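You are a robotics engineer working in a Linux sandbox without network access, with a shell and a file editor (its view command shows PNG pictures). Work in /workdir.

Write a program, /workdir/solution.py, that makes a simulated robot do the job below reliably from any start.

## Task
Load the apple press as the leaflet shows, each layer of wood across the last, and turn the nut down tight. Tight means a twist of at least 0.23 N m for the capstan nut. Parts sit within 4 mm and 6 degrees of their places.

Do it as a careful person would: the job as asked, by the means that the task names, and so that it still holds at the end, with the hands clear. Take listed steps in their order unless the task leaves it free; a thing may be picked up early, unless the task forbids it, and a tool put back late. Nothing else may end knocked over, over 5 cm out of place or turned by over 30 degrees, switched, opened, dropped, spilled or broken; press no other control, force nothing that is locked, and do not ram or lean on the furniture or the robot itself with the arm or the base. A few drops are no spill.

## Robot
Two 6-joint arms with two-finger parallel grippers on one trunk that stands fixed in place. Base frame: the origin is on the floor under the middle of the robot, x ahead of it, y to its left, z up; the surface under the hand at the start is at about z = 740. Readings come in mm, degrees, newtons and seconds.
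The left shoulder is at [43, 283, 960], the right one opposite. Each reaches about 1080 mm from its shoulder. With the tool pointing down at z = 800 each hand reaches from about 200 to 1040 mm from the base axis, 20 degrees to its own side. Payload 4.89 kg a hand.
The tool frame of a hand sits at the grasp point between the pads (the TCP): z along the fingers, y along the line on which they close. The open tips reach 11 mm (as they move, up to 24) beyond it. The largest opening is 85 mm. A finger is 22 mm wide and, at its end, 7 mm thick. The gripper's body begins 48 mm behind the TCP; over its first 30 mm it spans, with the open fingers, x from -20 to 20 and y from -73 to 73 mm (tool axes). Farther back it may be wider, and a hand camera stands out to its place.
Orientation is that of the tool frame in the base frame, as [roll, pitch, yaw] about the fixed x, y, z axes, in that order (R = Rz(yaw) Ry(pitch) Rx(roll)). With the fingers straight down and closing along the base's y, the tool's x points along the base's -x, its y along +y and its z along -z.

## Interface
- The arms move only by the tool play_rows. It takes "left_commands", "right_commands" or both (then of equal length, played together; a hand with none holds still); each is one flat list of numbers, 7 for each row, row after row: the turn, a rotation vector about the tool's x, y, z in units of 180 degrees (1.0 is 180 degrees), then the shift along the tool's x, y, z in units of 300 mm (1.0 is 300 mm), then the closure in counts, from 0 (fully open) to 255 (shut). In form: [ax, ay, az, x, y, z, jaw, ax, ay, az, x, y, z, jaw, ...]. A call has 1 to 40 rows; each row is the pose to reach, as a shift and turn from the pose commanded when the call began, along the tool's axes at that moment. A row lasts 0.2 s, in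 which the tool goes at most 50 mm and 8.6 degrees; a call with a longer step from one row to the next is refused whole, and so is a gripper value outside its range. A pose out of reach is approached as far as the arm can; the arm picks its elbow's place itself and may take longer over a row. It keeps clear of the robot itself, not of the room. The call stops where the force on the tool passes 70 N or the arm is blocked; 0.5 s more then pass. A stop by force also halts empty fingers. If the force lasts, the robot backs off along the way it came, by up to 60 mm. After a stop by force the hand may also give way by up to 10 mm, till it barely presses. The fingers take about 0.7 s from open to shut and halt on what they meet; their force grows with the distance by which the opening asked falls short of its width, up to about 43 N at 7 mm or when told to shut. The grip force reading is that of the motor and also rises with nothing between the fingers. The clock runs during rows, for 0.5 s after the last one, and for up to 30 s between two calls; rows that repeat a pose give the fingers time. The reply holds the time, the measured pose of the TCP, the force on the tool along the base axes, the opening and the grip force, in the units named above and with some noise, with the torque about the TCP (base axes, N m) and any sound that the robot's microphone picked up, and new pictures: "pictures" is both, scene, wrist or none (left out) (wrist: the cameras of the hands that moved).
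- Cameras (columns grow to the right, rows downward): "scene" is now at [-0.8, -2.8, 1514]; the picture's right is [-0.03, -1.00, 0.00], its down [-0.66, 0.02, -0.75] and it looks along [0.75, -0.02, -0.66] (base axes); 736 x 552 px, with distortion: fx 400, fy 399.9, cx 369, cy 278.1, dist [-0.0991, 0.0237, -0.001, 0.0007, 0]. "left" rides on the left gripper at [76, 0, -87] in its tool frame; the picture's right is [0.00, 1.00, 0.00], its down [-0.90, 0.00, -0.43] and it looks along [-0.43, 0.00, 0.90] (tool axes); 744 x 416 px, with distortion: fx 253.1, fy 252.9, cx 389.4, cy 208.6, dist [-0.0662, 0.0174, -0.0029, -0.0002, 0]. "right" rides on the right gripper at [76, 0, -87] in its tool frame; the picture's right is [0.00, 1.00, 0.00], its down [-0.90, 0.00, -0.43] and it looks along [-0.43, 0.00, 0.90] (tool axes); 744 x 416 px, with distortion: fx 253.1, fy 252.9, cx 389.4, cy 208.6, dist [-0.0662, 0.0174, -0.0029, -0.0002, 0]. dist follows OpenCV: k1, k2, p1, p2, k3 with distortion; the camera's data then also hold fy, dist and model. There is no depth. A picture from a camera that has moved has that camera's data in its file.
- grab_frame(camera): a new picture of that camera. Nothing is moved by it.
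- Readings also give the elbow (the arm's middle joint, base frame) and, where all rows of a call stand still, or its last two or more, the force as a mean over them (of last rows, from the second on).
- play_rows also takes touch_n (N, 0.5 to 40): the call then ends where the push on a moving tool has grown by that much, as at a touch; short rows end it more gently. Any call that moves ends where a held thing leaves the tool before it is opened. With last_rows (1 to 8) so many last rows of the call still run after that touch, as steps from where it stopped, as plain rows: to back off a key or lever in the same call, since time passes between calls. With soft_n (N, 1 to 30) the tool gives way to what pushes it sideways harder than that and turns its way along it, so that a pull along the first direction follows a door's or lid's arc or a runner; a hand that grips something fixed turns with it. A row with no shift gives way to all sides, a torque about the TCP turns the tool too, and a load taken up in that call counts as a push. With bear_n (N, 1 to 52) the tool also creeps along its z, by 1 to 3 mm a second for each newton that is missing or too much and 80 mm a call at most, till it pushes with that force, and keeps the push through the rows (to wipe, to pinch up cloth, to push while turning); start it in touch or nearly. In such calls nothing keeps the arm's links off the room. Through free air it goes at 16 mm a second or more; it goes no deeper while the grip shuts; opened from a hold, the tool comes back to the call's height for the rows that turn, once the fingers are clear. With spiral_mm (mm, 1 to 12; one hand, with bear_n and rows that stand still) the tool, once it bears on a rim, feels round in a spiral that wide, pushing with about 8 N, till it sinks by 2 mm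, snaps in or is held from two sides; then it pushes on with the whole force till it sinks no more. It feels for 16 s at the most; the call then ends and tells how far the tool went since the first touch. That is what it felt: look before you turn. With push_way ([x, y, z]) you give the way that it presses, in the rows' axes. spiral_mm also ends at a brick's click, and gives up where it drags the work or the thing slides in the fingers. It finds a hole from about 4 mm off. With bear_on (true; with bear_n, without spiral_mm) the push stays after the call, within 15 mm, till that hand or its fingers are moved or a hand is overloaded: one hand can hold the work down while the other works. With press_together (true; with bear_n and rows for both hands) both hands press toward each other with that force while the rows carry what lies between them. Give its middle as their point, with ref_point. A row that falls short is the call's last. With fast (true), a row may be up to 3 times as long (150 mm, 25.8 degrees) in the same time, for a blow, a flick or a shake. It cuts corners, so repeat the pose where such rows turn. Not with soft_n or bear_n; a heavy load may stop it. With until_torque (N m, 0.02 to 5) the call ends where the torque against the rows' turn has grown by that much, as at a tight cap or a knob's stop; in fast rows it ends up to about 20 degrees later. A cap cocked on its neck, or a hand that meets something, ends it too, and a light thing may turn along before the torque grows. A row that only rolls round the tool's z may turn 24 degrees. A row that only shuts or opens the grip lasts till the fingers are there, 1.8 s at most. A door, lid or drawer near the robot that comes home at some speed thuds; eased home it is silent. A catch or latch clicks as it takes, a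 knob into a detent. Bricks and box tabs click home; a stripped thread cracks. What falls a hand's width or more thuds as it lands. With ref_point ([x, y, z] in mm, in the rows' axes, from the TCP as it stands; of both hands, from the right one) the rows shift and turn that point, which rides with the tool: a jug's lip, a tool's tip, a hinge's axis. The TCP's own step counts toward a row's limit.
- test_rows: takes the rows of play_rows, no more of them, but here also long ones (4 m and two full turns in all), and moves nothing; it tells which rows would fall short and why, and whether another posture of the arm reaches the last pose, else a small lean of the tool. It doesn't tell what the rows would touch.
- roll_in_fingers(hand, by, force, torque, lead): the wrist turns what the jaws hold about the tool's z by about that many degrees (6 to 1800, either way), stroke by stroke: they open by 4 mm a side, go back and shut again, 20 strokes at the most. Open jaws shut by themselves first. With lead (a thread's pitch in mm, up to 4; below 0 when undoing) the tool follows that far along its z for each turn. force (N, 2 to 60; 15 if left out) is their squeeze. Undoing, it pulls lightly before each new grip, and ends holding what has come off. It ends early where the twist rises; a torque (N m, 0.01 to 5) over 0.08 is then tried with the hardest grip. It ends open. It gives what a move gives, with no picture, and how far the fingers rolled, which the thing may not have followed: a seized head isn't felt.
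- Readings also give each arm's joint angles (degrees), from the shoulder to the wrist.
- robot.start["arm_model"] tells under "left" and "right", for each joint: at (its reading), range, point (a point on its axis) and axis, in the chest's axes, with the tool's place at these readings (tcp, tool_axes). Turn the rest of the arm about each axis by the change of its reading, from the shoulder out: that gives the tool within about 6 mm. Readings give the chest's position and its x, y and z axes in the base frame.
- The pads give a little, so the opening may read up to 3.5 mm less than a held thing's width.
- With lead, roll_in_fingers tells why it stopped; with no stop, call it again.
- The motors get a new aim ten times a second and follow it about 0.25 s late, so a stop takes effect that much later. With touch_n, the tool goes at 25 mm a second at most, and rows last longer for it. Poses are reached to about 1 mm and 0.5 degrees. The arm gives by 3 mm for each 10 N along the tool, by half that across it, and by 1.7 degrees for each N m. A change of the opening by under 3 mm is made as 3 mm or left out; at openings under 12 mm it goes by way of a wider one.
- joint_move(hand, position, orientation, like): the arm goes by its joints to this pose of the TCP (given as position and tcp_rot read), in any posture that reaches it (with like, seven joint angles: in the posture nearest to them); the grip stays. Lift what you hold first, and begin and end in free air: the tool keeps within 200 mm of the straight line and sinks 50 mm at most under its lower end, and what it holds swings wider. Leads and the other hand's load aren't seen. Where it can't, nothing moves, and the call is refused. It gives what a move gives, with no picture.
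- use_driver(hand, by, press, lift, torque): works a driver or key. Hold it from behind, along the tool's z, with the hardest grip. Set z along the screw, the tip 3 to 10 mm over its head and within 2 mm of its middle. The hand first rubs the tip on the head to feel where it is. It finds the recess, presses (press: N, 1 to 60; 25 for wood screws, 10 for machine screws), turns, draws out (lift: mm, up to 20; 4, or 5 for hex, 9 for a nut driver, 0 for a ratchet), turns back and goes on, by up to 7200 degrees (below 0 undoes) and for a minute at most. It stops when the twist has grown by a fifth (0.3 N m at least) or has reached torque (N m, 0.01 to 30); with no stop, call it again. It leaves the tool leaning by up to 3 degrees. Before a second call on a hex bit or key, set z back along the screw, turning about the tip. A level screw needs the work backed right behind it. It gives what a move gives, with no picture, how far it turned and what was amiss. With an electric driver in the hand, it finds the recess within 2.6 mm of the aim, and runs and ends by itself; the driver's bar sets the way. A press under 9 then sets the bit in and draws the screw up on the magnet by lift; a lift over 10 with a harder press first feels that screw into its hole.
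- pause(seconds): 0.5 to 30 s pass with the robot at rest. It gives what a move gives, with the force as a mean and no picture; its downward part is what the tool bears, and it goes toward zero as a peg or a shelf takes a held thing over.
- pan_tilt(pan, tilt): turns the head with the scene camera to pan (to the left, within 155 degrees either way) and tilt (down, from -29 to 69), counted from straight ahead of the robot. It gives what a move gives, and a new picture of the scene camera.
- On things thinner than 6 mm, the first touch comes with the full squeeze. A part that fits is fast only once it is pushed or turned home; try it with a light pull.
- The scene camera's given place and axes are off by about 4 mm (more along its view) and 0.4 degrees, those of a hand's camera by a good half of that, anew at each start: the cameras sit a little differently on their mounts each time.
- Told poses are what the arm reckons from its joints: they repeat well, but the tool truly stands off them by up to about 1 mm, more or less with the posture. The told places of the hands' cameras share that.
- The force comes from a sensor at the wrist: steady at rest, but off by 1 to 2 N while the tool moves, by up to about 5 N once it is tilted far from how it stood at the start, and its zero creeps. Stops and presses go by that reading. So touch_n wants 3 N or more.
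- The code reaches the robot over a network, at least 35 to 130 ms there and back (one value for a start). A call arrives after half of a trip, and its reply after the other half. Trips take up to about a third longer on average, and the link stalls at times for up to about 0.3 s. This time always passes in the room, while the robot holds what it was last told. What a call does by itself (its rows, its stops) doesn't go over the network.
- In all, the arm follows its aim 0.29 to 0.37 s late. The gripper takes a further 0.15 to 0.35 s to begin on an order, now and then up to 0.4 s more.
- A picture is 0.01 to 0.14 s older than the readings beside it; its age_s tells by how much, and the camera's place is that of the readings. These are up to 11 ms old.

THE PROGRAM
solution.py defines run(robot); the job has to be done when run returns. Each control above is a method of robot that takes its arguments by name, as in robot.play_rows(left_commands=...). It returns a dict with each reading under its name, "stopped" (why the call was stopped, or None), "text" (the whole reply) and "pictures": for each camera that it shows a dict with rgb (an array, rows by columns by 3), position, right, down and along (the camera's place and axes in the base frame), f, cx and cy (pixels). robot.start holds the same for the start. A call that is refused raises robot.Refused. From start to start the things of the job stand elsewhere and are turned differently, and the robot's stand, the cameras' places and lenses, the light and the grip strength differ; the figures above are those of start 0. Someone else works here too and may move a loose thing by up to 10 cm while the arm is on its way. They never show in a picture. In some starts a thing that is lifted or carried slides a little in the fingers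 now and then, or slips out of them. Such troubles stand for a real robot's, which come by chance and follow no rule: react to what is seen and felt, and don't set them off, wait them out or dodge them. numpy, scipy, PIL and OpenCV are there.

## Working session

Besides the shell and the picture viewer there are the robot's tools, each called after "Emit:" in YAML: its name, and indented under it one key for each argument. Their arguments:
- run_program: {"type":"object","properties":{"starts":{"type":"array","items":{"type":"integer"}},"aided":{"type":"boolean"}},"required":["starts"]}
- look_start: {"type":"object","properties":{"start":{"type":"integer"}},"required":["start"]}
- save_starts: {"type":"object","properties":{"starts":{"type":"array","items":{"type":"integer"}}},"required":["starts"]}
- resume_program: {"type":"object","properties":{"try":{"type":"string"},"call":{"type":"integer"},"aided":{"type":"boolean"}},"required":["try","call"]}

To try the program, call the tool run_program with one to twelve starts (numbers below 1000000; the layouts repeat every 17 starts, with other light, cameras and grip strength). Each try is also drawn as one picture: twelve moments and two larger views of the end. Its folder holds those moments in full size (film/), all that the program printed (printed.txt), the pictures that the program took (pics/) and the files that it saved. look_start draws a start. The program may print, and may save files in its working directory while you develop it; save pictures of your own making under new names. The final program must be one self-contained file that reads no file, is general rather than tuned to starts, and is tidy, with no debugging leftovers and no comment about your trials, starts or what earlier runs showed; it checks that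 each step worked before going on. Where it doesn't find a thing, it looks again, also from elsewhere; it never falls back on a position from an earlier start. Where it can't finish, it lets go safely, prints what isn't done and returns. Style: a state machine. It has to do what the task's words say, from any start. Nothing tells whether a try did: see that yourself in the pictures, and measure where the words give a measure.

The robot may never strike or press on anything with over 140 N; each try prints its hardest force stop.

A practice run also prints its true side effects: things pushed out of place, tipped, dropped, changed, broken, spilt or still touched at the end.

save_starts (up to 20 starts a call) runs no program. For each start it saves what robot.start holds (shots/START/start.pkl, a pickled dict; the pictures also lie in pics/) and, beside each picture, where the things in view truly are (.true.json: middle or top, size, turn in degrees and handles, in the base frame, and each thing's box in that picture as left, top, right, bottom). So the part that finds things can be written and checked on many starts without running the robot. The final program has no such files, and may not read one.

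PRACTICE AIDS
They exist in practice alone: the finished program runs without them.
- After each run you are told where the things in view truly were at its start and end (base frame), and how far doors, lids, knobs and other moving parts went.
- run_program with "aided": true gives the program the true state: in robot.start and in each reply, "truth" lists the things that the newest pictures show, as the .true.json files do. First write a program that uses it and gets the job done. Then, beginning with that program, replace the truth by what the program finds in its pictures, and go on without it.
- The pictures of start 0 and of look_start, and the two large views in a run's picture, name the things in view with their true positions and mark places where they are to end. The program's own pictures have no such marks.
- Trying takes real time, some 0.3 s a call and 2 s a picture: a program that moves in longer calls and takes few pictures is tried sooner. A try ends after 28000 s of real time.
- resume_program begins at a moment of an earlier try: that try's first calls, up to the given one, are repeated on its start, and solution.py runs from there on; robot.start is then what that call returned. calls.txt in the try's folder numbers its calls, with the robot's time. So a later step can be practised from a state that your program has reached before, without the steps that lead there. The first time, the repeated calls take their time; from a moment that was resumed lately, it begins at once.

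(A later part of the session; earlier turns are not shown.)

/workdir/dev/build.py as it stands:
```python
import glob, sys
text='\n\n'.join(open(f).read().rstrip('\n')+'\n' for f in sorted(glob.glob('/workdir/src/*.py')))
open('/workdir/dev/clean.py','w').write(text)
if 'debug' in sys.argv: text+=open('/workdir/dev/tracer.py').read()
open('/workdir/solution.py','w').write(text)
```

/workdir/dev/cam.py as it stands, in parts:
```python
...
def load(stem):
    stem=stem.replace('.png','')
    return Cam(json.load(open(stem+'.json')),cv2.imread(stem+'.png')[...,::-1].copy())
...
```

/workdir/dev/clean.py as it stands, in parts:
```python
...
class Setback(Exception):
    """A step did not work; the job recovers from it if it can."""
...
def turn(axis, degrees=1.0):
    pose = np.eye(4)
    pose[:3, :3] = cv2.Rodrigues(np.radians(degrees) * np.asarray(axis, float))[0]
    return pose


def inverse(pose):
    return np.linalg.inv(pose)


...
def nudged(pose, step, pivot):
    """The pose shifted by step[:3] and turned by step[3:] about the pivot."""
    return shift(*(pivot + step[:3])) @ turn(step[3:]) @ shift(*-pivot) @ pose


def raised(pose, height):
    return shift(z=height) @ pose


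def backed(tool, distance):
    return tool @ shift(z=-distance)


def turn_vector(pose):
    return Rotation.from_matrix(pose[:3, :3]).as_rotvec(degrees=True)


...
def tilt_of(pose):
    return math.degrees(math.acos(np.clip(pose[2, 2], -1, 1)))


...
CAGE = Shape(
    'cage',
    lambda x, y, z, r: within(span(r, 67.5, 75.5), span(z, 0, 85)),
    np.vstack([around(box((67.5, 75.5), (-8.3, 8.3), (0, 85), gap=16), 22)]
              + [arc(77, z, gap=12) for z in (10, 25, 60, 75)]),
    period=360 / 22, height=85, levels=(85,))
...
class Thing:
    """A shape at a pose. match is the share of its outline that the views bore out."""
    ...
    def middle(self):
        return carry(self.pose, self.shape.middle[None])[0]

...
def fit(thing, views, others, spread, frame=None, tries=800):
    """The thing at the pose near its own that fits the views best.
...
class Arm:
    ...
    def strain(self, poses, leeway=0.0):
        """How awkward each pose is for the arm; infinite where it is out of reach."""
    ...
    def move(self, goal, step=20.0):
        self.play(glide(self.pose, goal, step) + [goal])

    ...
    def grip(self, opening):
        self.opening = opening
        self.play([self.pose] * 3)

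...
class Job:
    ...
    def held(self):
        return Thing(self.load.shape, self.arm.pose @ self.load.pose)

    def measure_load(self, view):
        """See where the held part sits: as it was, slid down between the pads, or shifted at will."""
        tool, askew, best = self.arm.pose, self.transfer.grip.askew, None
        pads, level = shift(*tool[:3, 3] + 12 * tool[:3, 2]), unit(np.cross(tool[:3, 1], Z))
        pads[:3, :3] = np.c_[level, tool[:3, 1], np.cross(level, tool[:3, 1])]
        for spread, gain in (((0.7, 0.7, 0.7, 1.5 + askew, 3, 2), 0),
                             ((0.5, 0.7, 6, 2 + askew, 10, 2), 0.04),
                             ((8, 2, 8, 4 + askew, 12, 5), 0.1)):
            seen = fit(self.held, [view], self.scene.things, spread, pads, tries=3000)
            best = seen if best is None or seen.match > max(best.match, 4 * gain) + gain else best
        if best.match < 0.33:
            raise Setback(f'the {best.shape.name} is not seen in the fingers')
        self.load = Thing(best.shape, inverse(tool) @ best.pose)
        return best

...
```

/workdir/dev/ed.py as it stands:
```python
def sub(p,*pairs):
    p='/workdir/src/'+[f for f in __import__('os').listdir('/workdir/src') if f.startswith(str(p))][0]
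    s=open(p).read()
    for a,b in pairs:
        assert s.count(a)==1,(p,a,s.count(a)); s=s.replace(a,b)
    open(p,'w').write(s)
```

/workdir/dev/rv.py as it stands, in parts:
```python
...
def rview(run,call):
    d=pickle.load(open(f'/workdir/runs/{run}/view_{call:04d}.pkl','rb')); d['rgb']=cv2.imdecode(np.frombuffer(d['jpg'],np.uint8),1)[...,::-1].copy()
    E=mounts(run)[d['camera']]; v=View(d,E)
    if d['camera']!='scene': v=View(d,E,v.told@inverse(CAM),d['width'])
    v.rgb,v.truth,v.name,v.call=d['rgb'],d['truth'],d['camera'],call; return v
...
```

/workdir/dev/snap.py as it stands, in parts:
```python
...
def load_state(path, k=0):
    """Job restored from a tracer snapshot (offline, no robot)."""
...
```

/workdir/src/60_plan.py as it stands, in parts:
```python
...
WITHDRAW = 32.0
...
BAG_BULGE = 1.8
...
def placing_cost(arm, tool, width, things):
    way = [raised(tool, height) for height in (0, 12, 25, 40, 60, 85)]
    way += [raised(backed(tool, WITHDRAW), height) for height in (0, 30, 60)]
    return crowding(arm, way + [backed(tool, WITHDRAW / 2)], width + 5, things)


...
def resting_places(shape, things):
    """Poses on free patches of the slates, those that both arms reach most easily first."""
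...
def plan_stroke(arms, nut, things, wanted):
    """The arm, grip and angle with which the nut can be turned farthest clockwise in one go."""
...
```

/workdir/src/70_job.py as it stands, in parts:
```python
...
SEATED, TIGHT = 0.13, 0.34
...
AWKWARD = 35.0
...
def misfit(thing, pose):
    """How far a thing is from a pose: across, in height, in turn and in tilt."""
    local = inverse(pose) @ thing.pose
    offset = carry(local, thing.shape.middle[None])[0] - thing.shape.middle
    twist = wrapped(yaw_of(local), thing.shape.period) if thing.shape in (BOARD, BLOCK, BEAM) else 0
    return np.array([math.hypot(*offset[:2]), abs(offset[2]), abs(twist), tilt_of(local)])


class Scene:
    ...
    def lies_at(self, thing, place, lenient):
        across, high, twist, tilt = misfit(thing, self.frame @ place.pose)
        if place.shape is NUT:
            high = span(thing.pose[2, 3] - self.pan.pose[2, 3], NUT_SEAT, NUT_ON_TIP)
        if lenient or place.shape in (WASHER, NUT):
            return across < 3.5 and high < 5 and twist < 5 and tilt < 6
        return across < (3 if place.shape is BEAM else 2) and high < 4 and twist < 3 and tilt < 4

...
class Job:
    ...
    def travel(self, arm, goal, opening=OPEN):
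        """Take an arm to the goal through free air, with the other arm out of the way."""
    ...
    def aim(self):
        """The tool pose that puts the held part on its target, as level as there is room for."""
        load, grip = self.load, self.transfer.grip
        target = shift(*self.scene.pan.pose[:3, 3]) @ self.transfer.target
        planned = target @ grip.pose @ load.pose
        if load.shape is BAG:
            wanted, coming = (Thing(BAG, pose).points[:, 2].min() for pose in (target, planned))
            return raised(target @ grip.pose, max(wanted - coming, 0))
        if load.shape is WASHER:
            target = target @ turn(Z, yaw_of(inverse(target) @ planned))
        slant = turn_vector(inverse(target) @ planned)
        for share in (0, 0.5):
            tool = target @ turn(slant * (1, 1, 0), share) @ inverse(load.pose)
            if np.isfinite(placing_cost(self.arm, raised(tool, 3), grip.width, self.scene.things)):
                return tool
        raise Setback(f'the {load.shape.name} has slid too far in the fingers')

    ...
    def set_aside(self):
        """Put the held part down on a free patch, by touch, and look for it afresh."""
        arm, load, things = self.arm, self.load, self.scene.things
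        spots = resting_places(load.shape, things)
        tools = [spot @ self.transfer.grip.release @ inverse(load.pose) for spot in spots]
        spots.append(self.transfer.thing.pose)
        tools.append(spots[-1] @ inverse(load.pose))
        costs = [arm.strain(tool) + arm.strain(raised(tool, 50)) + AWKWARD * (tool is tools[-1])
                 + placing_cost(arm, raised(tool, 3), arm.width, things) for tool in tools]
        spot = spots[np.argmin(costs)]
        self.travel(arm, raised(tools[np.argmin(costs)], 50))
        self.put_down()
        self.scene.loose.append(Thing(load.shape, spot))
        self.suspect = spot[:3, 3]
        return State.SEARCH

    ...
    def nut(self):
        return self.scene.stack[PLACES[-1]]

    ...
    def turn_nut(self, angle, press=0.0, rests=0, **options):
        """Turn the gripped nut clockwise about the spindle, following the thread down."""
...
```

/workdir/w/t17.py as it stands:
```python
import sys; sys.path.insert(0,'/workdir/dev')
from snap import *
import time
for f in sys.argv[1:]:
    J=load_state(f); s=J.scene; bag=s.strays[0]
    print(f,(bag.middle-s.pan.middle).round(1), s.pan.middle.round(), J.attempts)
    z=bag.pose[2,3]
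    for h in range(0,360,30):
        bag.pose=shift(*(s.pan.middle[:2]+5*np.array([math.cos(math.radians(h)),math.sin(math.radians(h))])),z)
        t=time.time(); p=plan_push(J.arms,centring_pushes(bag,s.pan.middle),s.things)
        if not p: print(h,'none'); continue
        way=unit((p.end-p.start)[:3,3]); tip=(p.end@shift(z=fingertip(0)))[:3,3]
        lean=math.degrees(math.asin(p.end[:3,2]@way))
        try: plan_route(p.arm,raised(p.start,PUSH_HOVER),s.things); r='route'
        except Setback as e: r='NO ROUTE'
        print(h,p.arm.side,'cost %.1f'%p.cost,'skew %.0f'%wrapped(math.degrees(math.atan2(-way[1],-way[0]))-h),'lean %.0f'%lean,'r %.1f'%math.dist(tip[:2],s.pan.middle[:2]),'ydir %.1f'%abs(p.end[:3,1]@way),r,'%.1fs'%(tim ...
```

```bash
cd /workdir; export OMP_NUM_THREADS=1 OPENBLAS_NUM_THREADS=1; PYTHONPATH=dev python3 - <<'E'
from ed import sub
sub(60,('.min() - BAG_BULGE','.min() + HAND_MARGIN'),('BAG_BULGE = 1.8\n','HAND_MARGIN = 1.5  # by how much the model of the fingers is stouter than they are\n'))
E
python3 dev/build.py debug; python3 w/t17.py runs/019_start47/state_0096_CHOOSE.pkl | head -5; for r in 019_start35 019_start36 019_start37 019_start39 019_start41; do echo $r; grep -n -A400 '== TIGHTEN' runs/$r/log.txt | grep -E "play 6|TIGHTEN|SCREW" | sed -E 's/.* (w[0-9.]+) F(.*) T(.*)/\1 \3/' | tr '\n' ' ' | cut -c1-700; echo; cat runs/$r/printed.txt | tail -2; done; grep -l "cage is not seen" runs/01[79]*/log.txt
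```

```text
runs/019_start47/state_0096_CHOOSE.pkl [  3.5   2.6 -10.9] [832. -30. 840.] 3
0 none
30 left cost 11.9 skew 40 lean 18 r 72.1 ydir 1.0 route 0.0s
60 left cost 4.2 skew 20 lean 18 r 72.1 ydir 1.0 route 0.0s
90 left cost 0.1 skew 0 lean 18 r 72.0 ydir 1.0 route 0.0s
019_start35
724:== TIGHTEN at call 371 w30.4 [-0.06, 0.13, 0.19] w30.4 [-0.07, 0.08, 0.18] w30.4 [0.0, -0.07, 0.21] w30.4 [-0.17, -0.12, 0.22] w30.4 [0.22, 0.18, 0.29] w30.4 [0.04, -0.05, 0.4] 

The nut is in its place.
The nut is tight, at 0.37 N m.
019_start36
732:== TIGHTEN at call 368 w30.4 [0.12, -0.25, 0.11] w30.4 [0.09, -0.26, 0.12] w30.4 [0.04, -0.04, 0.15] w30.4 [0.09, -0.03, 0.17] w30.4 [0.09, -0.26, 0.2] w30.4 [0.15, -0.36, 0.25] w30.4 [-0.02, 0.01, 0.33] w31.2 [0.11, -0.36, 0.32] w31.2 [0.16, -0.38, 0.3] w31.6 [0.2, -0.34, 0.24] w32.0 [0.14, -0.22, 0.2] w32.0 [0.16, -0.26, 0.17] w31.6 [0.1, -0.16, 0.15] w31.6 [0.01, -0.02, 0.04] w31.2 [0.07, -0.02, 0.02] w30.4 [0.05, -0.17, 0.03] w30.8 [0.01, -0.58, 0.35] w30.8 [0.09, -0.01, 0.56] 

The nut is in its place.
The nut is tight, at 0.55 N m.
019_start37
1064:== TIGHTEN at call 479 w30.4 [-0.12, 0.0, 0.09] w30.4 [0.08, -0.07, 0.12] w30.4 [0.17, -0.13, 0.14] w30.4 [0.1, -0.12, 0.15] w30.4 [0.13, -0.12, 0.18] w30.4 [0.11, -0.11, 0.23] w30.8 [0.17, 0.2, 0.27] w31.3 [0.04, 0.06, 0.21] w31.5 [0.07, -0.08, 0.16] w31.5 [0.03, 0.14, 0.16] w32.0 [0.04, -0.1, 0.12] w32.0 [-0.02, 0.08, 0.07] w31.5 [0.02, 0.02, 0.01] w31.3 [0.04, -0.05, -0.04] w30.8 [0.1, 0.06, -0.08] w30.8 [-0.01, 0.34, 0.3] w30.8 [0.18, 0.31, 0.47] 

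screw: the right arm fell short
The nut is tight, at 0.48 N m.
019_start39
739:== TIGHTEN at call 374 w30.4 [0.04, -0.13, 0.11] w30.4 [0.05, -0.21, 0.14] w30.4 [0.07, -0.12, 0.18] w30.4 [0.02, -0.17, 0.2] w30.4 [0.18, -0.02, 0.2] w30.7 [0.12, -0.01, 0.24] w31.2 [0.0, -0.21, 0.25] w31.7 [-0.02, -0.06, 0.23] w31.7 [0.04, -0.08, 0.16] w32.0 [-0.03, -0.09, 0.18] w32.0 [0.15, 0.13, 0.11] w31.7 [-0.02, -0.13, 0.1] w31.7 [0.12, -0.03, 0.09] w30.7 [0.1, 0.05, -0.03] w30.4 [0.0, -0.03, 0.07] w30.4 [0.12, 0.09, 0.34] w30.7 [0.23, -0.13, 0.39] 

screw: the right arm fell short
The nut is tight, at 0.38 N m.
019_start41
1132:== TIGHTEN at call 516 w30.4 [-0.23, 0.1, 0.12] w30.4 [-0.14, 0.04, 0.21] w30.4 [-0.2, 0.2, 0.19] w30.4 [0.01, 0.06, 0.23] w30.8 [-0.07, 0.05, 0.24] w31.2 [-0.05, 0.06, 0.21] w31.6 [0.02, -0.03, 0.18] w32.0 [-0.08, 0.02, 0.19] w32.0 [-0.13, 0.22, 0.09] w32.0 [-0.08, 0.11, 0.18] w31.6 [-0.21, 0.18, 0.04] w31.2 [-0.23, 0.21, -0.03] w30.8 [-0.16, 0.22, -0.07] w30.4 [-0.16, 0.14, 0.17] w30.8 [-0.1, 0.27, 0.33] w30.8 [-0.2, 0.43, 0.4] 

screw: the right arm fell short
The nut is tight, at 0.38 N m.
runs/019_start41/log.txt
```

```bash
cd /workdir; export OMP_NUM_THREADS=1 OPENBLAS_NUM_THREADS=1; PYTHONPATH=dev python3 - <<'E'
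from ed import sub
sub(60,('(0, -20, 20, -40, 40), (18, 8, 0, -8, -16),\n                                              range(0, 360, 90))','range(-60, 61, 20), (18, 8, 0, -8), range(0, 360, 90))'))
sub(70,('''                if seen.match < 0.33 or not self.lies_at(seen, place, lenient=True):
''','''                unmoved = all(misfit(seen, thing.pose) < (1.5, 3, 2, 3))
                if seen.match < 0.33 or not (unmoved or self.lies_at(seen, place, lenient=True)):
'''),
('SEATED, TIGHT = 0.13, 0.34','SEATED, TIGHT = 0.13, 0.32'),
('''        for _ in range(int(free_angle / 4)):
            self.turn_nut(4, rests=5)''','''        for _ in range(int(free_angle / 2.5)):
            self.turn_nut(2.5, rests=5)'''),
('''        arm, grip, angle = plan_stroke(self.arms, nut, scene.things, wanted)
''','''        arm, grip, _ = plan_stroke(self.arms, nut, scene.things, wanted)
'''),
('''        tool = nut.pose @ grip.pose
        arm.move(backed(tool, WITHDRAW))
''','''        _, grip, angle = plan_stroke([arm], nut, scene.things, wanted)
        tool = nut.pose @ grip.pose
        self.travel(arm, backed(tool, WITHDRAW), grip.opening)
'''))
E
python3 dev/build.py debug; python3 w/t17.py runs/019_start47/state_0096_CHOOSE.pkl | head -5; grep -n -B14 -A22 "cage is not seen" runs/019_start41/log.txt | cut -c1-200 | head -90; grep -n -B12 "fell short" runs/019_start41/log.txt | cut -c1-220 | head -40
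```

```text
runs/019_start47/state_0096_CHOOSE.pkl [  3.5   2.6 -10.9] [832. -30. 840.] 3
0 right cost 14.1 skew -60 lean 18 r 72.2 ydir 1.0 route 0.1s
30 left cost 9.5 skew 60 lean 18 r 72.2 ydir 1.0 route 0.0s
60 left cost 4.6 skew 20 lean 18 r 72.1 ydir 1.0 route 0.0s
90 left cost 0.5 skew 0 lean 18 r 72.0 ydir 1.0 route 0.0s
247-    fit[measure_load] cage n1 m0.36 moved [-1.1, -0.9, 1.6] [619.2, -7.2, 970.5] yaw -91.9 tilt 3.9 | ERR [0.4, -11.3, 20.9] dyaw 0.0 true tilt 14
248-    fit[measure_load] cage n1 m0.36 moved [-1.6, -0.7, 1.7] [616.7, -7.0, 970.5] yaw -90.6 tilt 1.6 | ERR [-0.1, -11.1, 21.0] dyaw 0.0 true tilt 14
249-    fit[measure_load] cage n1 m0.35 moved [-1.0, -0.8, 1.6] [618.2, -8.1, 970.5] yaw -92.0 tilt 3.5 | ERR [0.5, -11.1, 20.9] dyaw 0.0 true tilt 14
250-  #123 t259 play 2  l [616.6, 66.2, 1063.3] [180.0, 0.2, -178.9] w10.5 F[0.13, 0.2, -3.27] T[0.16, -0.04, -0.01]
251-  #124 t263 play 24 {'touch_n': 5.0} l [677.3, 27.6, 1063.5] [179.5, -2.5, -176.9] w11.7 F[-0.7, 0.8, -1.7] T[0.2, 0.01, -0.06] !! stopped in row 17 (left hand): the force on the tool changed by a
252-** SETBACK the cage met something over the press
253-== RECOVER at call 124
254-  #125 t264 play 3  l [677.2, 27.8, 1063.4] [179.5, -2.5, -176.9] w11.7 F[-0.18, 0.25, -2.71] T[0.16, 0.01, -0.02]
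255-== CARRY at call 125
256-  #126 t266 play 4  l [616.9, 64.8, 1061.9] [178.7, -3.4, -175.5] w11.7 F[0.0, 0.2, -3.4] T[0.18, -0.05, -0.01]
257-  #127 t0 grab  {'camera': 'left'}
258-    fit[measure_load] cage n1 m0.27 moved [-4.3, -0.7, 0.4] [610.6, -7.6, 968.0] yaw -90.2 tilt 3.7 | ERR [5.4, -25.3, 34.4] dyaw 0.0 true tilt 30
259-    fit[measure_load] cage n1 m0.27 moved [-3.8, -1.4, 3.2] [610.8, -9.3, 970.8] yaw -89.3 tilt 4.5 | ERR [5.9, -25.9, 37.2] dyaw 0.0 true tilt 30
260-    fit[measure_load] cage n1 m0.28 moved [-4.7, -1.2, 4.3] [610.1, -8.7, 971.9] yaw -89.4 tilt 4.1 | ERR [5.0, -25.7, 38.3] dyaw 0.0 true tilt 30
261:** SETBACK the cage is not seen in the fingers
262-== RECOVER at call 127
263-  #128 t267 play 3  l [616.8, 64.7, 1061.8] [178.5, -3.4, -175.5] w11.7 F[0.14, -0.11, -3.15] T[0.18, -0.06, 0.0]
264-== SET_ASIDE at call 128
265-  #129 t272 play 21  l [758.9, 190.8, 894.5] [178.7, -3.4, 63.5] w10.5 F[-0.2, 0.3, -2.5] T[-0.18, -0.14, 0.01]
266-  #130 t274 play 40 {'touch_n': 5.0} l [760.0, 190.7, 892.6] [178.7, -3.4, 63.5] w10.1 F[0.0, 0.0, -2.4] T[-0.13, -0.03, 0.02] !! stopped in row 3 (left hand): the force on the tool changed by as 
267-  #131 t275 play 3  l [759.3, 190.8, 893.6] [178.7, -3.4, 63.6] w15.6 F[0.14, 0.19, -0.33] T[-0.09, -0.01, 0.0]
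268-  #132 t277 play 7  l [757.5, 188.8, 925.5] [178.7, -3.4, 63.6] w15.6 F[-0.3, 0.0, 0.3] T[0.0, -0.04, 0.0]
269-== SEARCH at call 132
270-  #133 t279 play 4  l [691.4, 216.6, 1005.9] [-180.0, -12.0, 60.1] w85.0 F[0.3, -0.4, 0.7] T[0.03, 0.04, 0.02]
271-  #134 t0 grab  {'camera': 'left'}
272-  #135 t283 play 16  l [642.9, 182.0, 995.5] [165.2, 0.0, 159.8] w85.0 F[-0.1, -0.2, 0.8] T[0.0, -0.01, 0.01]
273-  #136 t0 grab  {'camera': 'left'}
274-  #137 t286 play 12  l [731.6, 165.8, 996.0] [165.1, 0.2, -119.9] w85.0 F[0.2, 0.5, -0.6] T[-0.06, 0.02, 0.0]
275-  #138 t0 grab  {'camera': 'left'}
276-  #139 t288 play 8  l [724.9, -15.5, 988.8] [180.0, -24.0, -100.1] w85.0 F[0.3, 0.7, 0.2] T[-0.06, 0.03, -0.01]
277-  #140 t0 grab  {'camera': 'left'}
278-    fit[follow_press] pan n1 m0.75 moved [1.5, -0.3, 0.0] [717.6, -69.1, 740.1] yaw 0.3 tilt 0.2 | ERR [0.3, -1.2, 0.1] dyaw 0.0 true tilt 0
279-    fit[follow_press] pan n1 m0.77 moved [1.1, 0.3, 0.0] [717.2, -68.5, 740.1] yaw 0.3 tilt 0.2 | ERR [-0.0, -0.6, 0.1] dyaw 0.0 true tilt 0
280-    fit[follow_press] pan n1 m0.64 moved [1.0, -0.5, 0.0] [717.1, -69.3, 740.1] yaw 0.3 tilt 0.2 | ERR [-0.2, -1.4, 0.1] dyaw 0.0 true tilt 0
281-    fit[find_parts] half-moon board n3 m0.64 moved [-0.4, 0.2, -2.4] [602.1, 278.9, 752.5] yaw 81.2 tilt 13.6 | ERR [-0.2, 0.8, -2.1] dyaw -0.8 true tilt 13
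282-    fit[find_parts] half-moon board n3 m0.52 moved [2.7, -2.0, -2.1] [841.0, 122.6, 748.6] yaw -18.2 tilt 0.7 | ERR [1.8, -0.4, -1.7] dyaw -0.2 true tilt 0
283-    fit[find_parts] block n1 m0.86 moved [2.0, -2.5, 1.0] [811.3, -262.6, 749.1] yaw 1.3 tilt 3.3 | ERR [0.8, -2.3, -0.9] dyaw 1.3 true tilt 0
1035-  #475 t990 play 7  r [715.0, -66.1, 983.4] [-179.8, -0.1, 43.7] w35.1 F[0.3, 0.4, -0.1] T[-0.08, 0.04, -0.01]
1036-== SCREW at call 475
1037-  #476 t995 play 20  r [715.6, -66.2, 985.2] [-179.9, 0.1, -157.2] w47.2 F[0.4, 0.4, 0.9] T[-0.07, 0.06, 0.0]
1038-  #477 t1000 play 21  r [716.5, -66.2, 987.4] [179.9, -0.1, 1.5] w47.2 F[0.5, 0.7, 0.3] T[-0.13, 0.08, -0.01]
1039-  #478 t0 grab  {'camera': 'right'}
1040-    fit[follow_press] pan n1 m0.60 moved [-1.4, -1.3, -0.0] [714.1, -67.5, 740.1] yaw 0.3 tilt 0.2 | ERR [-3.1, 0.4, 0.1] dyaw 0.0 true tilt 0
1041-    fit[<genexpr>] nut n1 m0.73 moved [-0.3, 0.3, 0.1] [713.8, -67.2, 922.1] yaw -136.3 tilt 0.3 | ERR [-3.1, 0.8, -0.9] dyaw -0.3 true tilt 0
1042-    fit[<genexpr>] nut n1 m0.74 moved [-0.2, 0.3, 0.2] [713.9, -67.3, 922.2] yaw -136.2 tilt 0.4 | ERR [-3.1, 0.8, -0.8] dyaw -0.2 true tilt 0
1043-    fit[<genexpr>] nut n1 m0.74 moved [-0.3, 0.3, 0.1] [713.8, -67.3, 922.2] yaw -136.0 tilt 0.5 | ERR [-3.1, 0.8, -0.8] dyaw -0.0 true tilt 0
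1044-    fit[<genexpr>] nut n1 m0.53 moved [-0.1, 0.4, 0.2] [714.0, -67.2, 922.2] yaw -106.3 tilt 0.3 | ERR [-3.0, 0.9, -0.8] dyaw 29.7 true tilt 0
1045-  #479 t1002 play 3  r [715.5, -66.3, 984.3] [179.9, -0.1, 13.3] w47.2 F[0.4, 0.4, 0.5] T[-0.07, 0.06, 0.0]
1046-  #480 t1003 play 7 {'touch_n': 5.0} r [714.8, -65.3, 970.2] [179.4, 0.0, 13.3] w47.2 F[0.4, 0.7, 0.5] T[-0.12, 0.06, 0.02] !! right hand out of reach, approached as far as the arm can: row 4 (row 4: joint 6 at its 
1047:** SETBACK the right arm fell short
```

```bash
cd /workdir; for r in 019_start35 019_start36 019_start37 019_start39 019_start41; do echo $r; grep -E "until_torque" runs/$r/log.txt | sed -E 's/.* (w[0-9.]+) F(\[[^]]*\]) T(\[[^]]*\]).*/\2/' | tr -d ' ' | tr '\n' ' ' | cut -c1-600; echo; grep -A2000 -m1 '== SCREW' runs/$r/log.txt | grep 'follow_press' | sed -E 's/.*ERR (\[[^]]*\]).*/\1/' | tr -d ' ' | tr '\n' ' '; echo; done; sed -n 236,247p runs/019_start41/log.txt | cut -c1-200
```

```text
019_start35
[-1.5,-7.3,4.7] [-0.9,-8.7,5.2] [8.9,-12.9,3.7] [4.6,-15.5,3.5] [0.0,-7.9,2.1] [4.7,-8.8,1.6] [12.8,-9.6,2.3] [5.7,-17.0,2.5] [0.0,-19.0,3.6] [-5.7,-9.1,1.9] [-0.5,-7.9,2.2] [7.9,-17.8,2.0] [5.4,-19.7,3.1] [5.0,-20.3,3.8] [-5.0,-5.4,0.9] [-9.0,-11.0,1.2] [4.8,-5.8,0.6] [0.4,-11.2,0.4] [1.2,-1.0,0.6] 

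[0.6,1.8,0.0] [-1.0,2.6,0.0] [-0.1,2.3,0.0] [-1.3,2.7,0.0] [-0.1,2.1,0.0] [-1.8,2.4,0.0] [0.0,2.1,0.0] [-0.4,1.7,0.0] [-0.3,1.5,0.0] [-0.2,1.7,0.0] 
019_start36
[-15.3,-3.4,5.2] [-15.0,-0.1,5.7] [-15.9,1.5,6.8] [-3.2,7.2,4.1] [-3.0,10.1,5.3] [-9.1,-2.3,1.2] [-14.9,-0.8,2.8] [-9.0,3.2,0.9] [-14.6,5.5,2.6] [-12.9,1.1,0.4] [-14.8,3.2,1.2] [-14.5,3.4,1.8] [-7.0,-4.1,0.9] [-15.3,-1.7,1.9] [-13.5,1.2,1.1] [-15.6,3.3,1.8] [-15.6,2.8,3.3] [-9.5,-4.1,1.3] [-16.7,-3.7,3.4] [-1.2,-1.0,0.5] 

[1.9,0.2,0.0] [-0.3,-0.4,0.0] [2.2,0.3,0.0] [0.8,-0.5,0.0] [2.5,0.3,0.0] [1.0,-0.6,0.0] [2.7,0.6,0.0] [1.2,-0.5,0.0] [2.8,0.4,0.0] [-0.1,1.2,0.0] 
019_start37
[-3.5,14.2,2.2] [-5.7,8.1,3.5] [3.1,12.7,1.1] [8.0,14.2,2.9] [9.9,11.5,4.5] [8.5,11.3,1.0] [8.5,5.0,0.7] [14.3,6.6,0.6] [12.4,1.1,0.6] [0.9,12.0,0.9] [7.3,13.8,0.4] [13.5,6.4,1.2] [12.8,2.0,0.8] [9.9,3.0,1.0] [12.0,1.1,0.6] [2.4,10.6,1.8] [7.5,11.8,1.0] [11.1,13.8,0.7] [0.4,-0.1,0.6] 

[-1.5,-1.1,-0.0] [-1.0,-1.3,-0.0] [-1.8,-0.5,-0.0] [-0.8,-1.6,-0.0] [-1.7,-1.3,-0.0] [0.1,-0.8,-0.0] [-1.5,-0.4,-0.0] [-2.0,-0.2,-0.0] [-1.0,-0.7,-0.0] [-1.9,0.4,-0.0] [-1.9,0.4,-0.0] [-1.0,-0.9,-0.0] [-2.0,0.1,-0.0] [-1.6,-0.6,-0.0] 
019_start39
[2.2,5.3,3.9] [10.0,4.6,3.3] [5.5,0.3,2.2] [10.7,0.7,2.9] [5.8,6.2,1.7] [13.4,6.0,-0.1] [3.4,-2.3,0.9] [6.5,-4.1,0.5] [6.1,3.6,0.6] [13.5,4.4,1.3] [14.0,4.0,0.7] [5.8,-2.1,0.8] [8.8,-3.9,0.1] [7.3,0.2,1.0] [13.3,1.6,1.1] [14.5,1.9,0.6] [5.8,0.5,0.7] [8.6,-2.0,1.4] [0.2,-0.3,1.7] 

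[-1.8,1.8,-0.0] [-2.4,1.1,-0.0] [-1.8,1.9,-0.0] [-2.6,1.0,-0.0] [-2.3,1.5,-0.0] [-0.7,1.5,-0.0] [-1.7,1.8,-0.0] [-1.3,1.6,-0.0] [-2.5,1.0,-0.0] [-1.5,1.7,-0.0] [-2.7,1.1,-0.0] [-1.4,1.4,-0.0] [-1.5,1.5,-0.0] [-1.5,1.6,-0.0] 
019_start41
[2.5,-2.9,3.2] [11.9,0.3,3.4] [16.5,0.5,4.5] [4.9,-5.6,0.6] [0.6,-14.4,1.1] [0.4,0.9,0.7] [7.0,-6.3,0.6] [6.3,-11.3,0.2] [2.8,-5.7,2.9] [1.3,-12.1,2.5] [7.0,0.8,2.0] [15.1,-0.2,0.7] [15.3,-1.2,0.3] [21.8,0.0,0.3] [4.3,0.9,0.7] [9.8,-3.9,0.4] [5.8,-5.7,0.7] [4.9,-11.9,0.6] [2.5,-7.6,0.9] [0.9,-12.6,1.2] [0.9,0.3,0.6] 

[-2.9,0.2,0.1] [-0.7,1.3,0.1] [-3.0,0.6,0.1] [-1.9,1.3,0.1] [-0.5,0.8,0.1] [-1.0,1.0,0.1] [-2.9,0.7,0.1] [-1.7,1.7,0.1] [-3.1,0.4,0.1] [-2.3,1.1,0.1] [-0.7,0.5,0.1] [-1.6,-0.5,0.1] [-0.9,0.8,0.1] [-1.0,0.9,0.1] [-1.0,0.9,0.1] [-0.8,0.0,0.1] 
    fit[has_gone] cage n1 m0.64 moved [1.1, -1.6, 0.1] [806.2, 322.8, 750.2] yaw 3.5 tilt 0.1 | ERR [1.1, -1.3, 0.7] dyaw 0.0 true tilt 0
    fit[has_gone] half-moon board n1 m0.58 moved [-0.2, -1.2, 0.2] [602.2, 277.5, 754.5] yaw 81.6 tilt 12.3 | ERR [0.0, -0.7, 0.6] dyaw -0.4 true tilt 13
== GRASP at call 115
  #116 t246 play 2  l [733.7, 317.7, 889.7] [179.8, 0.1, -86.1] w27.7 F[0.0, 0.3, 0.2] T[-0.03, -0.01, 0.01]
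  #117 t247 play 3  l [733.7, 317.6, 889.8] [179.8, 0.1, -86.1] w27.7 F[-0.03, 0.5, 0.41] T[-0.05, -0.03, 0.0]
  #118 t250 play 10 {'touch_n': 5.0} l [734.5, 318.3, 844.3] [-179.7, 0.1, -86.6] w27.7 F[0.3, 0.2, 0.3] T[-0.02, 0.03, 0.02]
  #119 t251 play 3  l [734.3, 318.5, 844.4] [-179.8, 0.1, -86.6] w8.6 F[-0.62, 0.41, 0.5] T[-0.01, 0.02, 0.04]
  #120 t254 play 7 {'touch_n': 15} l [734.3, 318.6, 879.4] [-179.6, 0.0, -86.6] w9.0 F[0.5, 0.4, -3.1] T[-0.05, 0.31, -0.01]
== CARRY at call 120
  #121 t258 play 17  l [616.5, 66.0, 1063.5] [179.9, 0.2, -178.8] w10.5 F[-0.1, 0.3, -3.1] T[0.17, -0.03, 0.0]
  #122 t0 grab  {'camera': 'left'}
    fit[measure_load] cage n1 m0.36 moved [-1.1, -0.9, 1.6] [619.2, -7.2, 970.5] yaw -91.9 tilt 3.9 | ERR [0.4, -11.3, 20.9] dyaw 0.0 true tilt 14
```

```bash
cd /workdir; cat dev/rv.py dev/snap.py w/t19.py; ls runs/019_start41/state_01[12]*
```

```text
"""views saved by the tracer"""
import sys,re; sys.path.insert(0,'/workdir/dev')
from snap import *
_M={}
def log(run): return open(f'/workdir/runs/{run}/log.txt').read().split('\n')
def mounts(run):
    if run not in _M:
        m=eval([l for l in log(run) if 'mounts' in l][0].split('mounts')[1]); _M[run]={'left':np.array(m[0]),'right':np.array(m[1]),'scene':np.zeros(9)}
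    return _M[run]
def calls(run,lo=0,hi=9999): return [c for c in sorted(int(f[-8:-4]) for f in glob.glob(f'/workdir/runs/{run}/view_*.pkl')) if lo<=c<=hi]
def rview(run,call):
    d=pickle.load(open(f'/workdir/runs/{run}/view_{call:04d}.pkl','rb')); d['rgb']=cv2.imdecode(np.frombuffer(d['jpg'],np.uint8),1)[...,::-1].copy()
    E=mounts(run)[d['camera']]; v=View(d,E)
    if d['camera']!='scene': v=View(d,E,v.told@inverse(CAM),d['width'])
    v.rgb,v.truth,v.name,v.call=d['rgb'],d['truth'],d['camera'],call; return v
def had(run,call):
    """the scene as last listed up to that call (tilts left out)"""
    n=0; cur=[]; last=[]
    for l in log(run):
        m=re.match(r'\s+#(\d+)',l)
        if m: n=int(m.group(1))
        if n>call: break
        if 'mounts' in l: last=[]
        m=re.match(r'   have (.*) m([\d.]+) (\[.*?\]) yaw ([-\d.]+) tilt ([\d.]+)',l)
        if m: last.append(Thing(SHAPES[m.group(1)],shift(*eval(m.group(3)))@turn(Z,float(m.group(4))),float(m.group(2))))
    return last
def crop(v,p,r=70,size=300):
    c=v.project(np.array([p],float))[0]; k=int(r*v.focal[0]/np.linalg.norm(v.pose[:3,3]-p))
    im=cv2.getRectSubPix(np.ascontiguousarray(v.rgb[...,::-1]),(2*k,2*k),tuple(map(float,c))); im=cv2.resize(im,(size,size),interpolation=cv2.INTER_CUBIC)[::-1,::-1].copy()
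    cv2.putText(im,str(v.call),(3,14),0,0.5,(0,255,255)); return im
import sys, os, glob, pickle
sys.path.insert(0,'/workdir/dev')
from data import *
import clean, types
def load_state(path, k=0):
    """Job restored from a tracer snapshot (offline, no robot)."""
    shapes={v.name:v for v in vars(clean).values() if isinstance(v,Shape)}
    robot=FakeRobot(k)
    class U(pickle.Unpickler):
        def persistent_load(s,key):
            return {'shape':lambda:shapes[key[1]],'view':lambda:None,'place':lambda:PLACES[key[1]],'robot':lambda:robot,'state':lambda:key[1]}[key[0]]()
    fields,state=U(open(path,'rb')).load(); seen={}
    def conv(o):
        if id(o) in seen: return seen[id(o)]
        if hasattr(o,'_cls'):
            new=seen[id(o)]=object.__new__(getattr(clean,o._cls))
            if o._cls=='Arm': vars(new).update(vars(Arm(robot,o.side)))
            for kk,v in vars(o).items():
                if kk!='_cls': setattr(new,kk,[] if kk=='views' else conv(v))
            return new
        if isinstance(o,list): return [conv(x) for x in o]
        if isinstance(o,tuple): return tuple(conv(x) for x in o)
        if isinstance(o,dict): return {kk:conv(x) for kk,x in o.items()}
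        return o
    job=Job(robot); vars(job).update(conv(fields)); return job
def run_view(run, call, job, w=85):
    """The picture taken by that call."""
    import re
    log=open(f'/workdir/runs/{run}/log.txt').read()
    calls=[(int(m.group(1)),m.group(2)) for m in re.finditer(r"#(\d+) t\d+ grab  \{'camera': '(\w+)'",log)]
    fs=[f for f in sorted(glob.glob(f'/workdir/runs/{run}/pics/*.png')) if not os.path.basename(f).startswith('000') and 'scene' not in f]
    i=[c for c,_ in calls].index(call); side=calls[i][1]
    assert side in fs[i]
    return view(fs[i], [a for a in job.arms if a.side==side][0].error, w)
import re,sys,collections,numpy as np
D=collections.defaultdict(list)
for run in sys.argv[1:]:
    grp=[]
    for l in open(f'/workdir/runs/{run}/log.txt'):
        m=re.match(r'\s+fit\[measure_load\] (.*) n1 m([\d.]+) .*tilt ([\d.]+) \| ERR (\[.*?\]) dyaw (\S+) true tilt (\d+)',l)
        if m:
            grp.append((m.group(1),float(m.group(2)),np.linalg.norm(eval(m.group(4))),float(m.group(3)),int(m.group(6))))
            if len(grp)==3:
                best=grp[0]
                for g,gain in zip(grp[1:],(0.04,0.1)):
                    if g[1]>max(best[1],4*gain)+gain: best=g
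                D[best[0]].append((best[1],best[2],best[3],best[4],run[-2:])); grp=[]
for k,v in D.items():
    good=[x[0] for x in v if x[1]<4]; print(k,len(v),'good min/5%/med',np.round(np.percentile(good,[0,5,50]),2),'err med/90',np.round(np.percentile([x[1] for x in v],[50,90]),1),'bad',[(x[0],round(x[1]),x[2],x[3],x[4]) for x in v if x[1]>=4][:8])
runs/019_start41/state_0110_CHECK.pkl
runs/019_start41/state_0112_APPROACH.pkl
runs/019_start41/state_0112_CHOOSE.pkl
runs/019_start41/state_0120_CARRY.pkl
runs/019_start41/state_0124_RECOVER.pkl
runs/019_start41/state_0125_CARRY.pkl
runs/019_start41/state_0127_RECOVER.pkl
runs/019_start41/state_0128_SET_ASIDE.pkl
```

```bash
cd /workdir; export OMP_NUM_THREADS=1 OPENBLAS_NUM_THREADS=1; PYTHONPATH=dev python3 - <<'E'
from ed import sub
sub(70,('''        """See where the held part sits: as it was, slid down between the pads, or shifted at will."""
''','''        """See where the held part sits: as it was, slid down between the pads, shifted, or swung."""
'''),
('''        if best.match < 0.33:
            raise Setback(f'the {best.shape.name} is not seen in the fingers')
''','''        for swing in (-8, 8, -16, 16, -24, 24, -32, 32) if best.match < 0.5 else ():
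            guess = Thing(best.shape, nudged(self.held.pose, np.r_[0, 0, 0, swing * level], pads[:3, 3]))
            seen = fit(guess, [view], self.scene.things, (2, 2, 4, 3, 5, 3), pads)
            best = seen if seen.match > max(best.match + 0.05, 0.5) else best
        if best.match < 0.33:
            raise Setback(f'the {best.shape.name} is not seen in the fingers')
'''))
E
python3 dev/build.py debug; cat > w/t21.py <<'E'
import sys; sys.path.insert(0,'/workdir/dev')
from rv import *
import clean,time
run='019_start41'
_f=clean.fit
def f(*a,**k):
    o=_f(*a,**k); print('  m%.2f tilt %.1f'%(o.match,tilt_of(o.pose)),o.middle.round(1)); return o
clean.fit=f
for st,c in (('0120_CARRY',122),('0125_CARRY',127)):
    J=load_state(f'runs/{run}/state_{st}.pkl'); v=rview(run,c); J.arm.told=v.tool
    t=time.time()
    try: b=J.measure_load(v); print(b.match,tilt_of(b.pose),b.middle,[ (t['centre'],t['tilt']) for t in v.truth if 'cage' in t['name']],time.time()-t)
    except Setback as e: print(e)
E
python3 w/t21.py
```

```text
  m0.35 tilt 1.8 [ 616.5   -6.1 1012.1]
  m0.36 tilt 3.3 [ 616.5   -6.2 1012.5]
  m0.38 tilt 4.4 [ 616.3   -5.9 1013.1]
  m0.37 tilt 11.8 [ 615.6   -9.2 1025.2]
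  m0.68 tilt 13.6 [615.7   5.5 992.1]
  m0.38 tilt 14.8 [ 614.2  -10.8 1028.5]
  m0.69 tilt 13.6 [615.7   5.4 992.1]
  m0.29 tilt 24.4 [ 624.4  -15.7 1043.7]
  m0.67 tilt 13.7 [615.7   5.5 992. ]
  m0.27 tilt 30.6 [ 623.9  -12.9 1050.6]
  m0.19 tilt 31.1 [616.5  25.1 976.8]
0.6819448418816311 13.602617837103613 [615.66180667   5.49527572 992.06918311] [([616.0, 5.0, 992.0], 14), ([730.0, 210.0, 745.0], 0)] 0.42989587783813477
  m0.32 tilt 0.7 [ 616.3   -7.7 1010.2]
  m0.27 tilt 6.4 [ 614.8   -7.8 1008.5]
  m0.28 tilt 6.8 [ 614.6   -8.2 1007.4]
  m0.36 tilt 12.7 [ 616.4  -11.8 1023.2]
  m0.31 tilt 7.1 [ 620.1   -2.3 1001.2]
  m0.38 tilt 13.5 [ 614.2  -13.3 1028.4]
  m0.35 tilt 22.2 [610.6  11.7 993.5]
  m0.32 tilt 23.4 [ 613.2  -17.4 1039.6]
  m0.65 tilt 30.2 [607.5  18.2 976. ]
  m0.31 tilt 30.8 [ 617.   -17.1 1048.9]
  m0.64 tilt 30.3 [607.6  18.2 976. ]
0.6458409686616066 30.232296641380287 [607.54476546  18.214153   975.97488211] [([608.0, 18.0, 976.0], 30), ([730.0, 210.0, 745.0], 0)] 0.38417506217956543
```

```bash
cd /workdir; export OMP_NUM_THREADS=1 OPENBLAS_NUM_THREADS=1; PYTHONPATH=dev python3 - <<'E'
from ed import sub
sub(70,('''        slant = turn_vector(inverse(target) @ planned)
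        for share in (0, 0.5):
            tool = target @ turn(slant * (1, 1, 0), share) @ inverse(load.pose)
            if np.isfinite(placing_cost(self.arm, raised(tool, 3), grip.width, self.scene.things)):
''','''        slant = turn_vector(inverse(target) @ planned) * (1, 1, 0)
        firm = load.shape is not CAGE or np.linalg.norm(slant) < 7 + grip.askew
        for share in (0, 0.5):
            tool = target @ turn(slant, share) @ inverse(load.pose)
            if firm and np.isfinite(placing_cost(self.arm, raised(tool, 3), grip.width, self.scene.things)):
'''),
('''        spots = resting_places(load.shape, things)
        tools = [spot @ self''','''        spots, height = resting_places(load.shape, things), max(load.shape.radius, 50)
        tools = [spot @ self'''),
('arm.strain(raised(tool, 50)) + AWKWARD','arm.strain(raised(tool, height)) + AWKWARD'),
('raised(tools[np.argmin(costs)], 50))','raised(tools[np.argmin(costs)], height))'))
E
python3 dev/build.py debug; python3 w/t19.py $(ls runs | grep -E '^01[789]_') | cut -c1-400; grep -h -E "fit\[measure_load\] cage" runs/01[79]*/log.txt | awk 'NR%3==1' | sed -E 's/.*(m0\.[0-9]+).*tilt ([0-9.]+) \|.*true tilt/\1 \2/' | tr '\n' ';'
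```

```text
bag 51 good min/5%/med [0.52 0.57 0.62] err med/90 [1.2 2.4] bad [(0.11, 222, 10.1, 0, '25')]
cage 24 good min/5%/med [0.63 0.66 0.69] err med/90 [ 1.  19.9] bad [(0.35, 19, 3.5, 9, '25'), (0.36, 20, 1.9, 11, '25'), (0.36, 24, 3.9, 14, '41'), (0.27, 43, 3.7, 30, '41')]
half-moon board 46 good min/5%/med [0.45 0.53 0.66] err med/90 [1.2 2.2] bad []
block 41 good min/5%/med [0.63 0.66 0.77] err med/90 [0.9 1.9] bad []
beam 16 good min/5%/med [0.68 0.68 0.76] err med/90 [2.3 3.1] bad []
washer 19 good min/5%/med [0.57 0.58 0.66] err med/90 [2.2 2.6] bad []
nut 31 good min/5%/med [0.37 0.39 0.53] err med/90 [2.  2.5] bad []
m0.72 0.8 1;m0.71 0.1 0;m0.66 0.3 0;m0.75 1.4 2;m0.74 0.2 0;m0.69 0.1 0;m0.35 3.5 9;m0.36 1.9 11;m0.52 4.5 0;m0.73 1.1 1;m0.73 0.1 0;m0.69 0.2 0;m0.70 1.2 1;m0.68 0.5 1;m0.68 1.9 2;m0.66 0.1 0;m0.69 2.2 2;m0.67 0.1 0;m0.71 2.2 2;m0.69 0.4 0;m0.36 3.9 14;m0.27 3.7 30;m0.69 2.3 2;m0.69 0.1 0;
```

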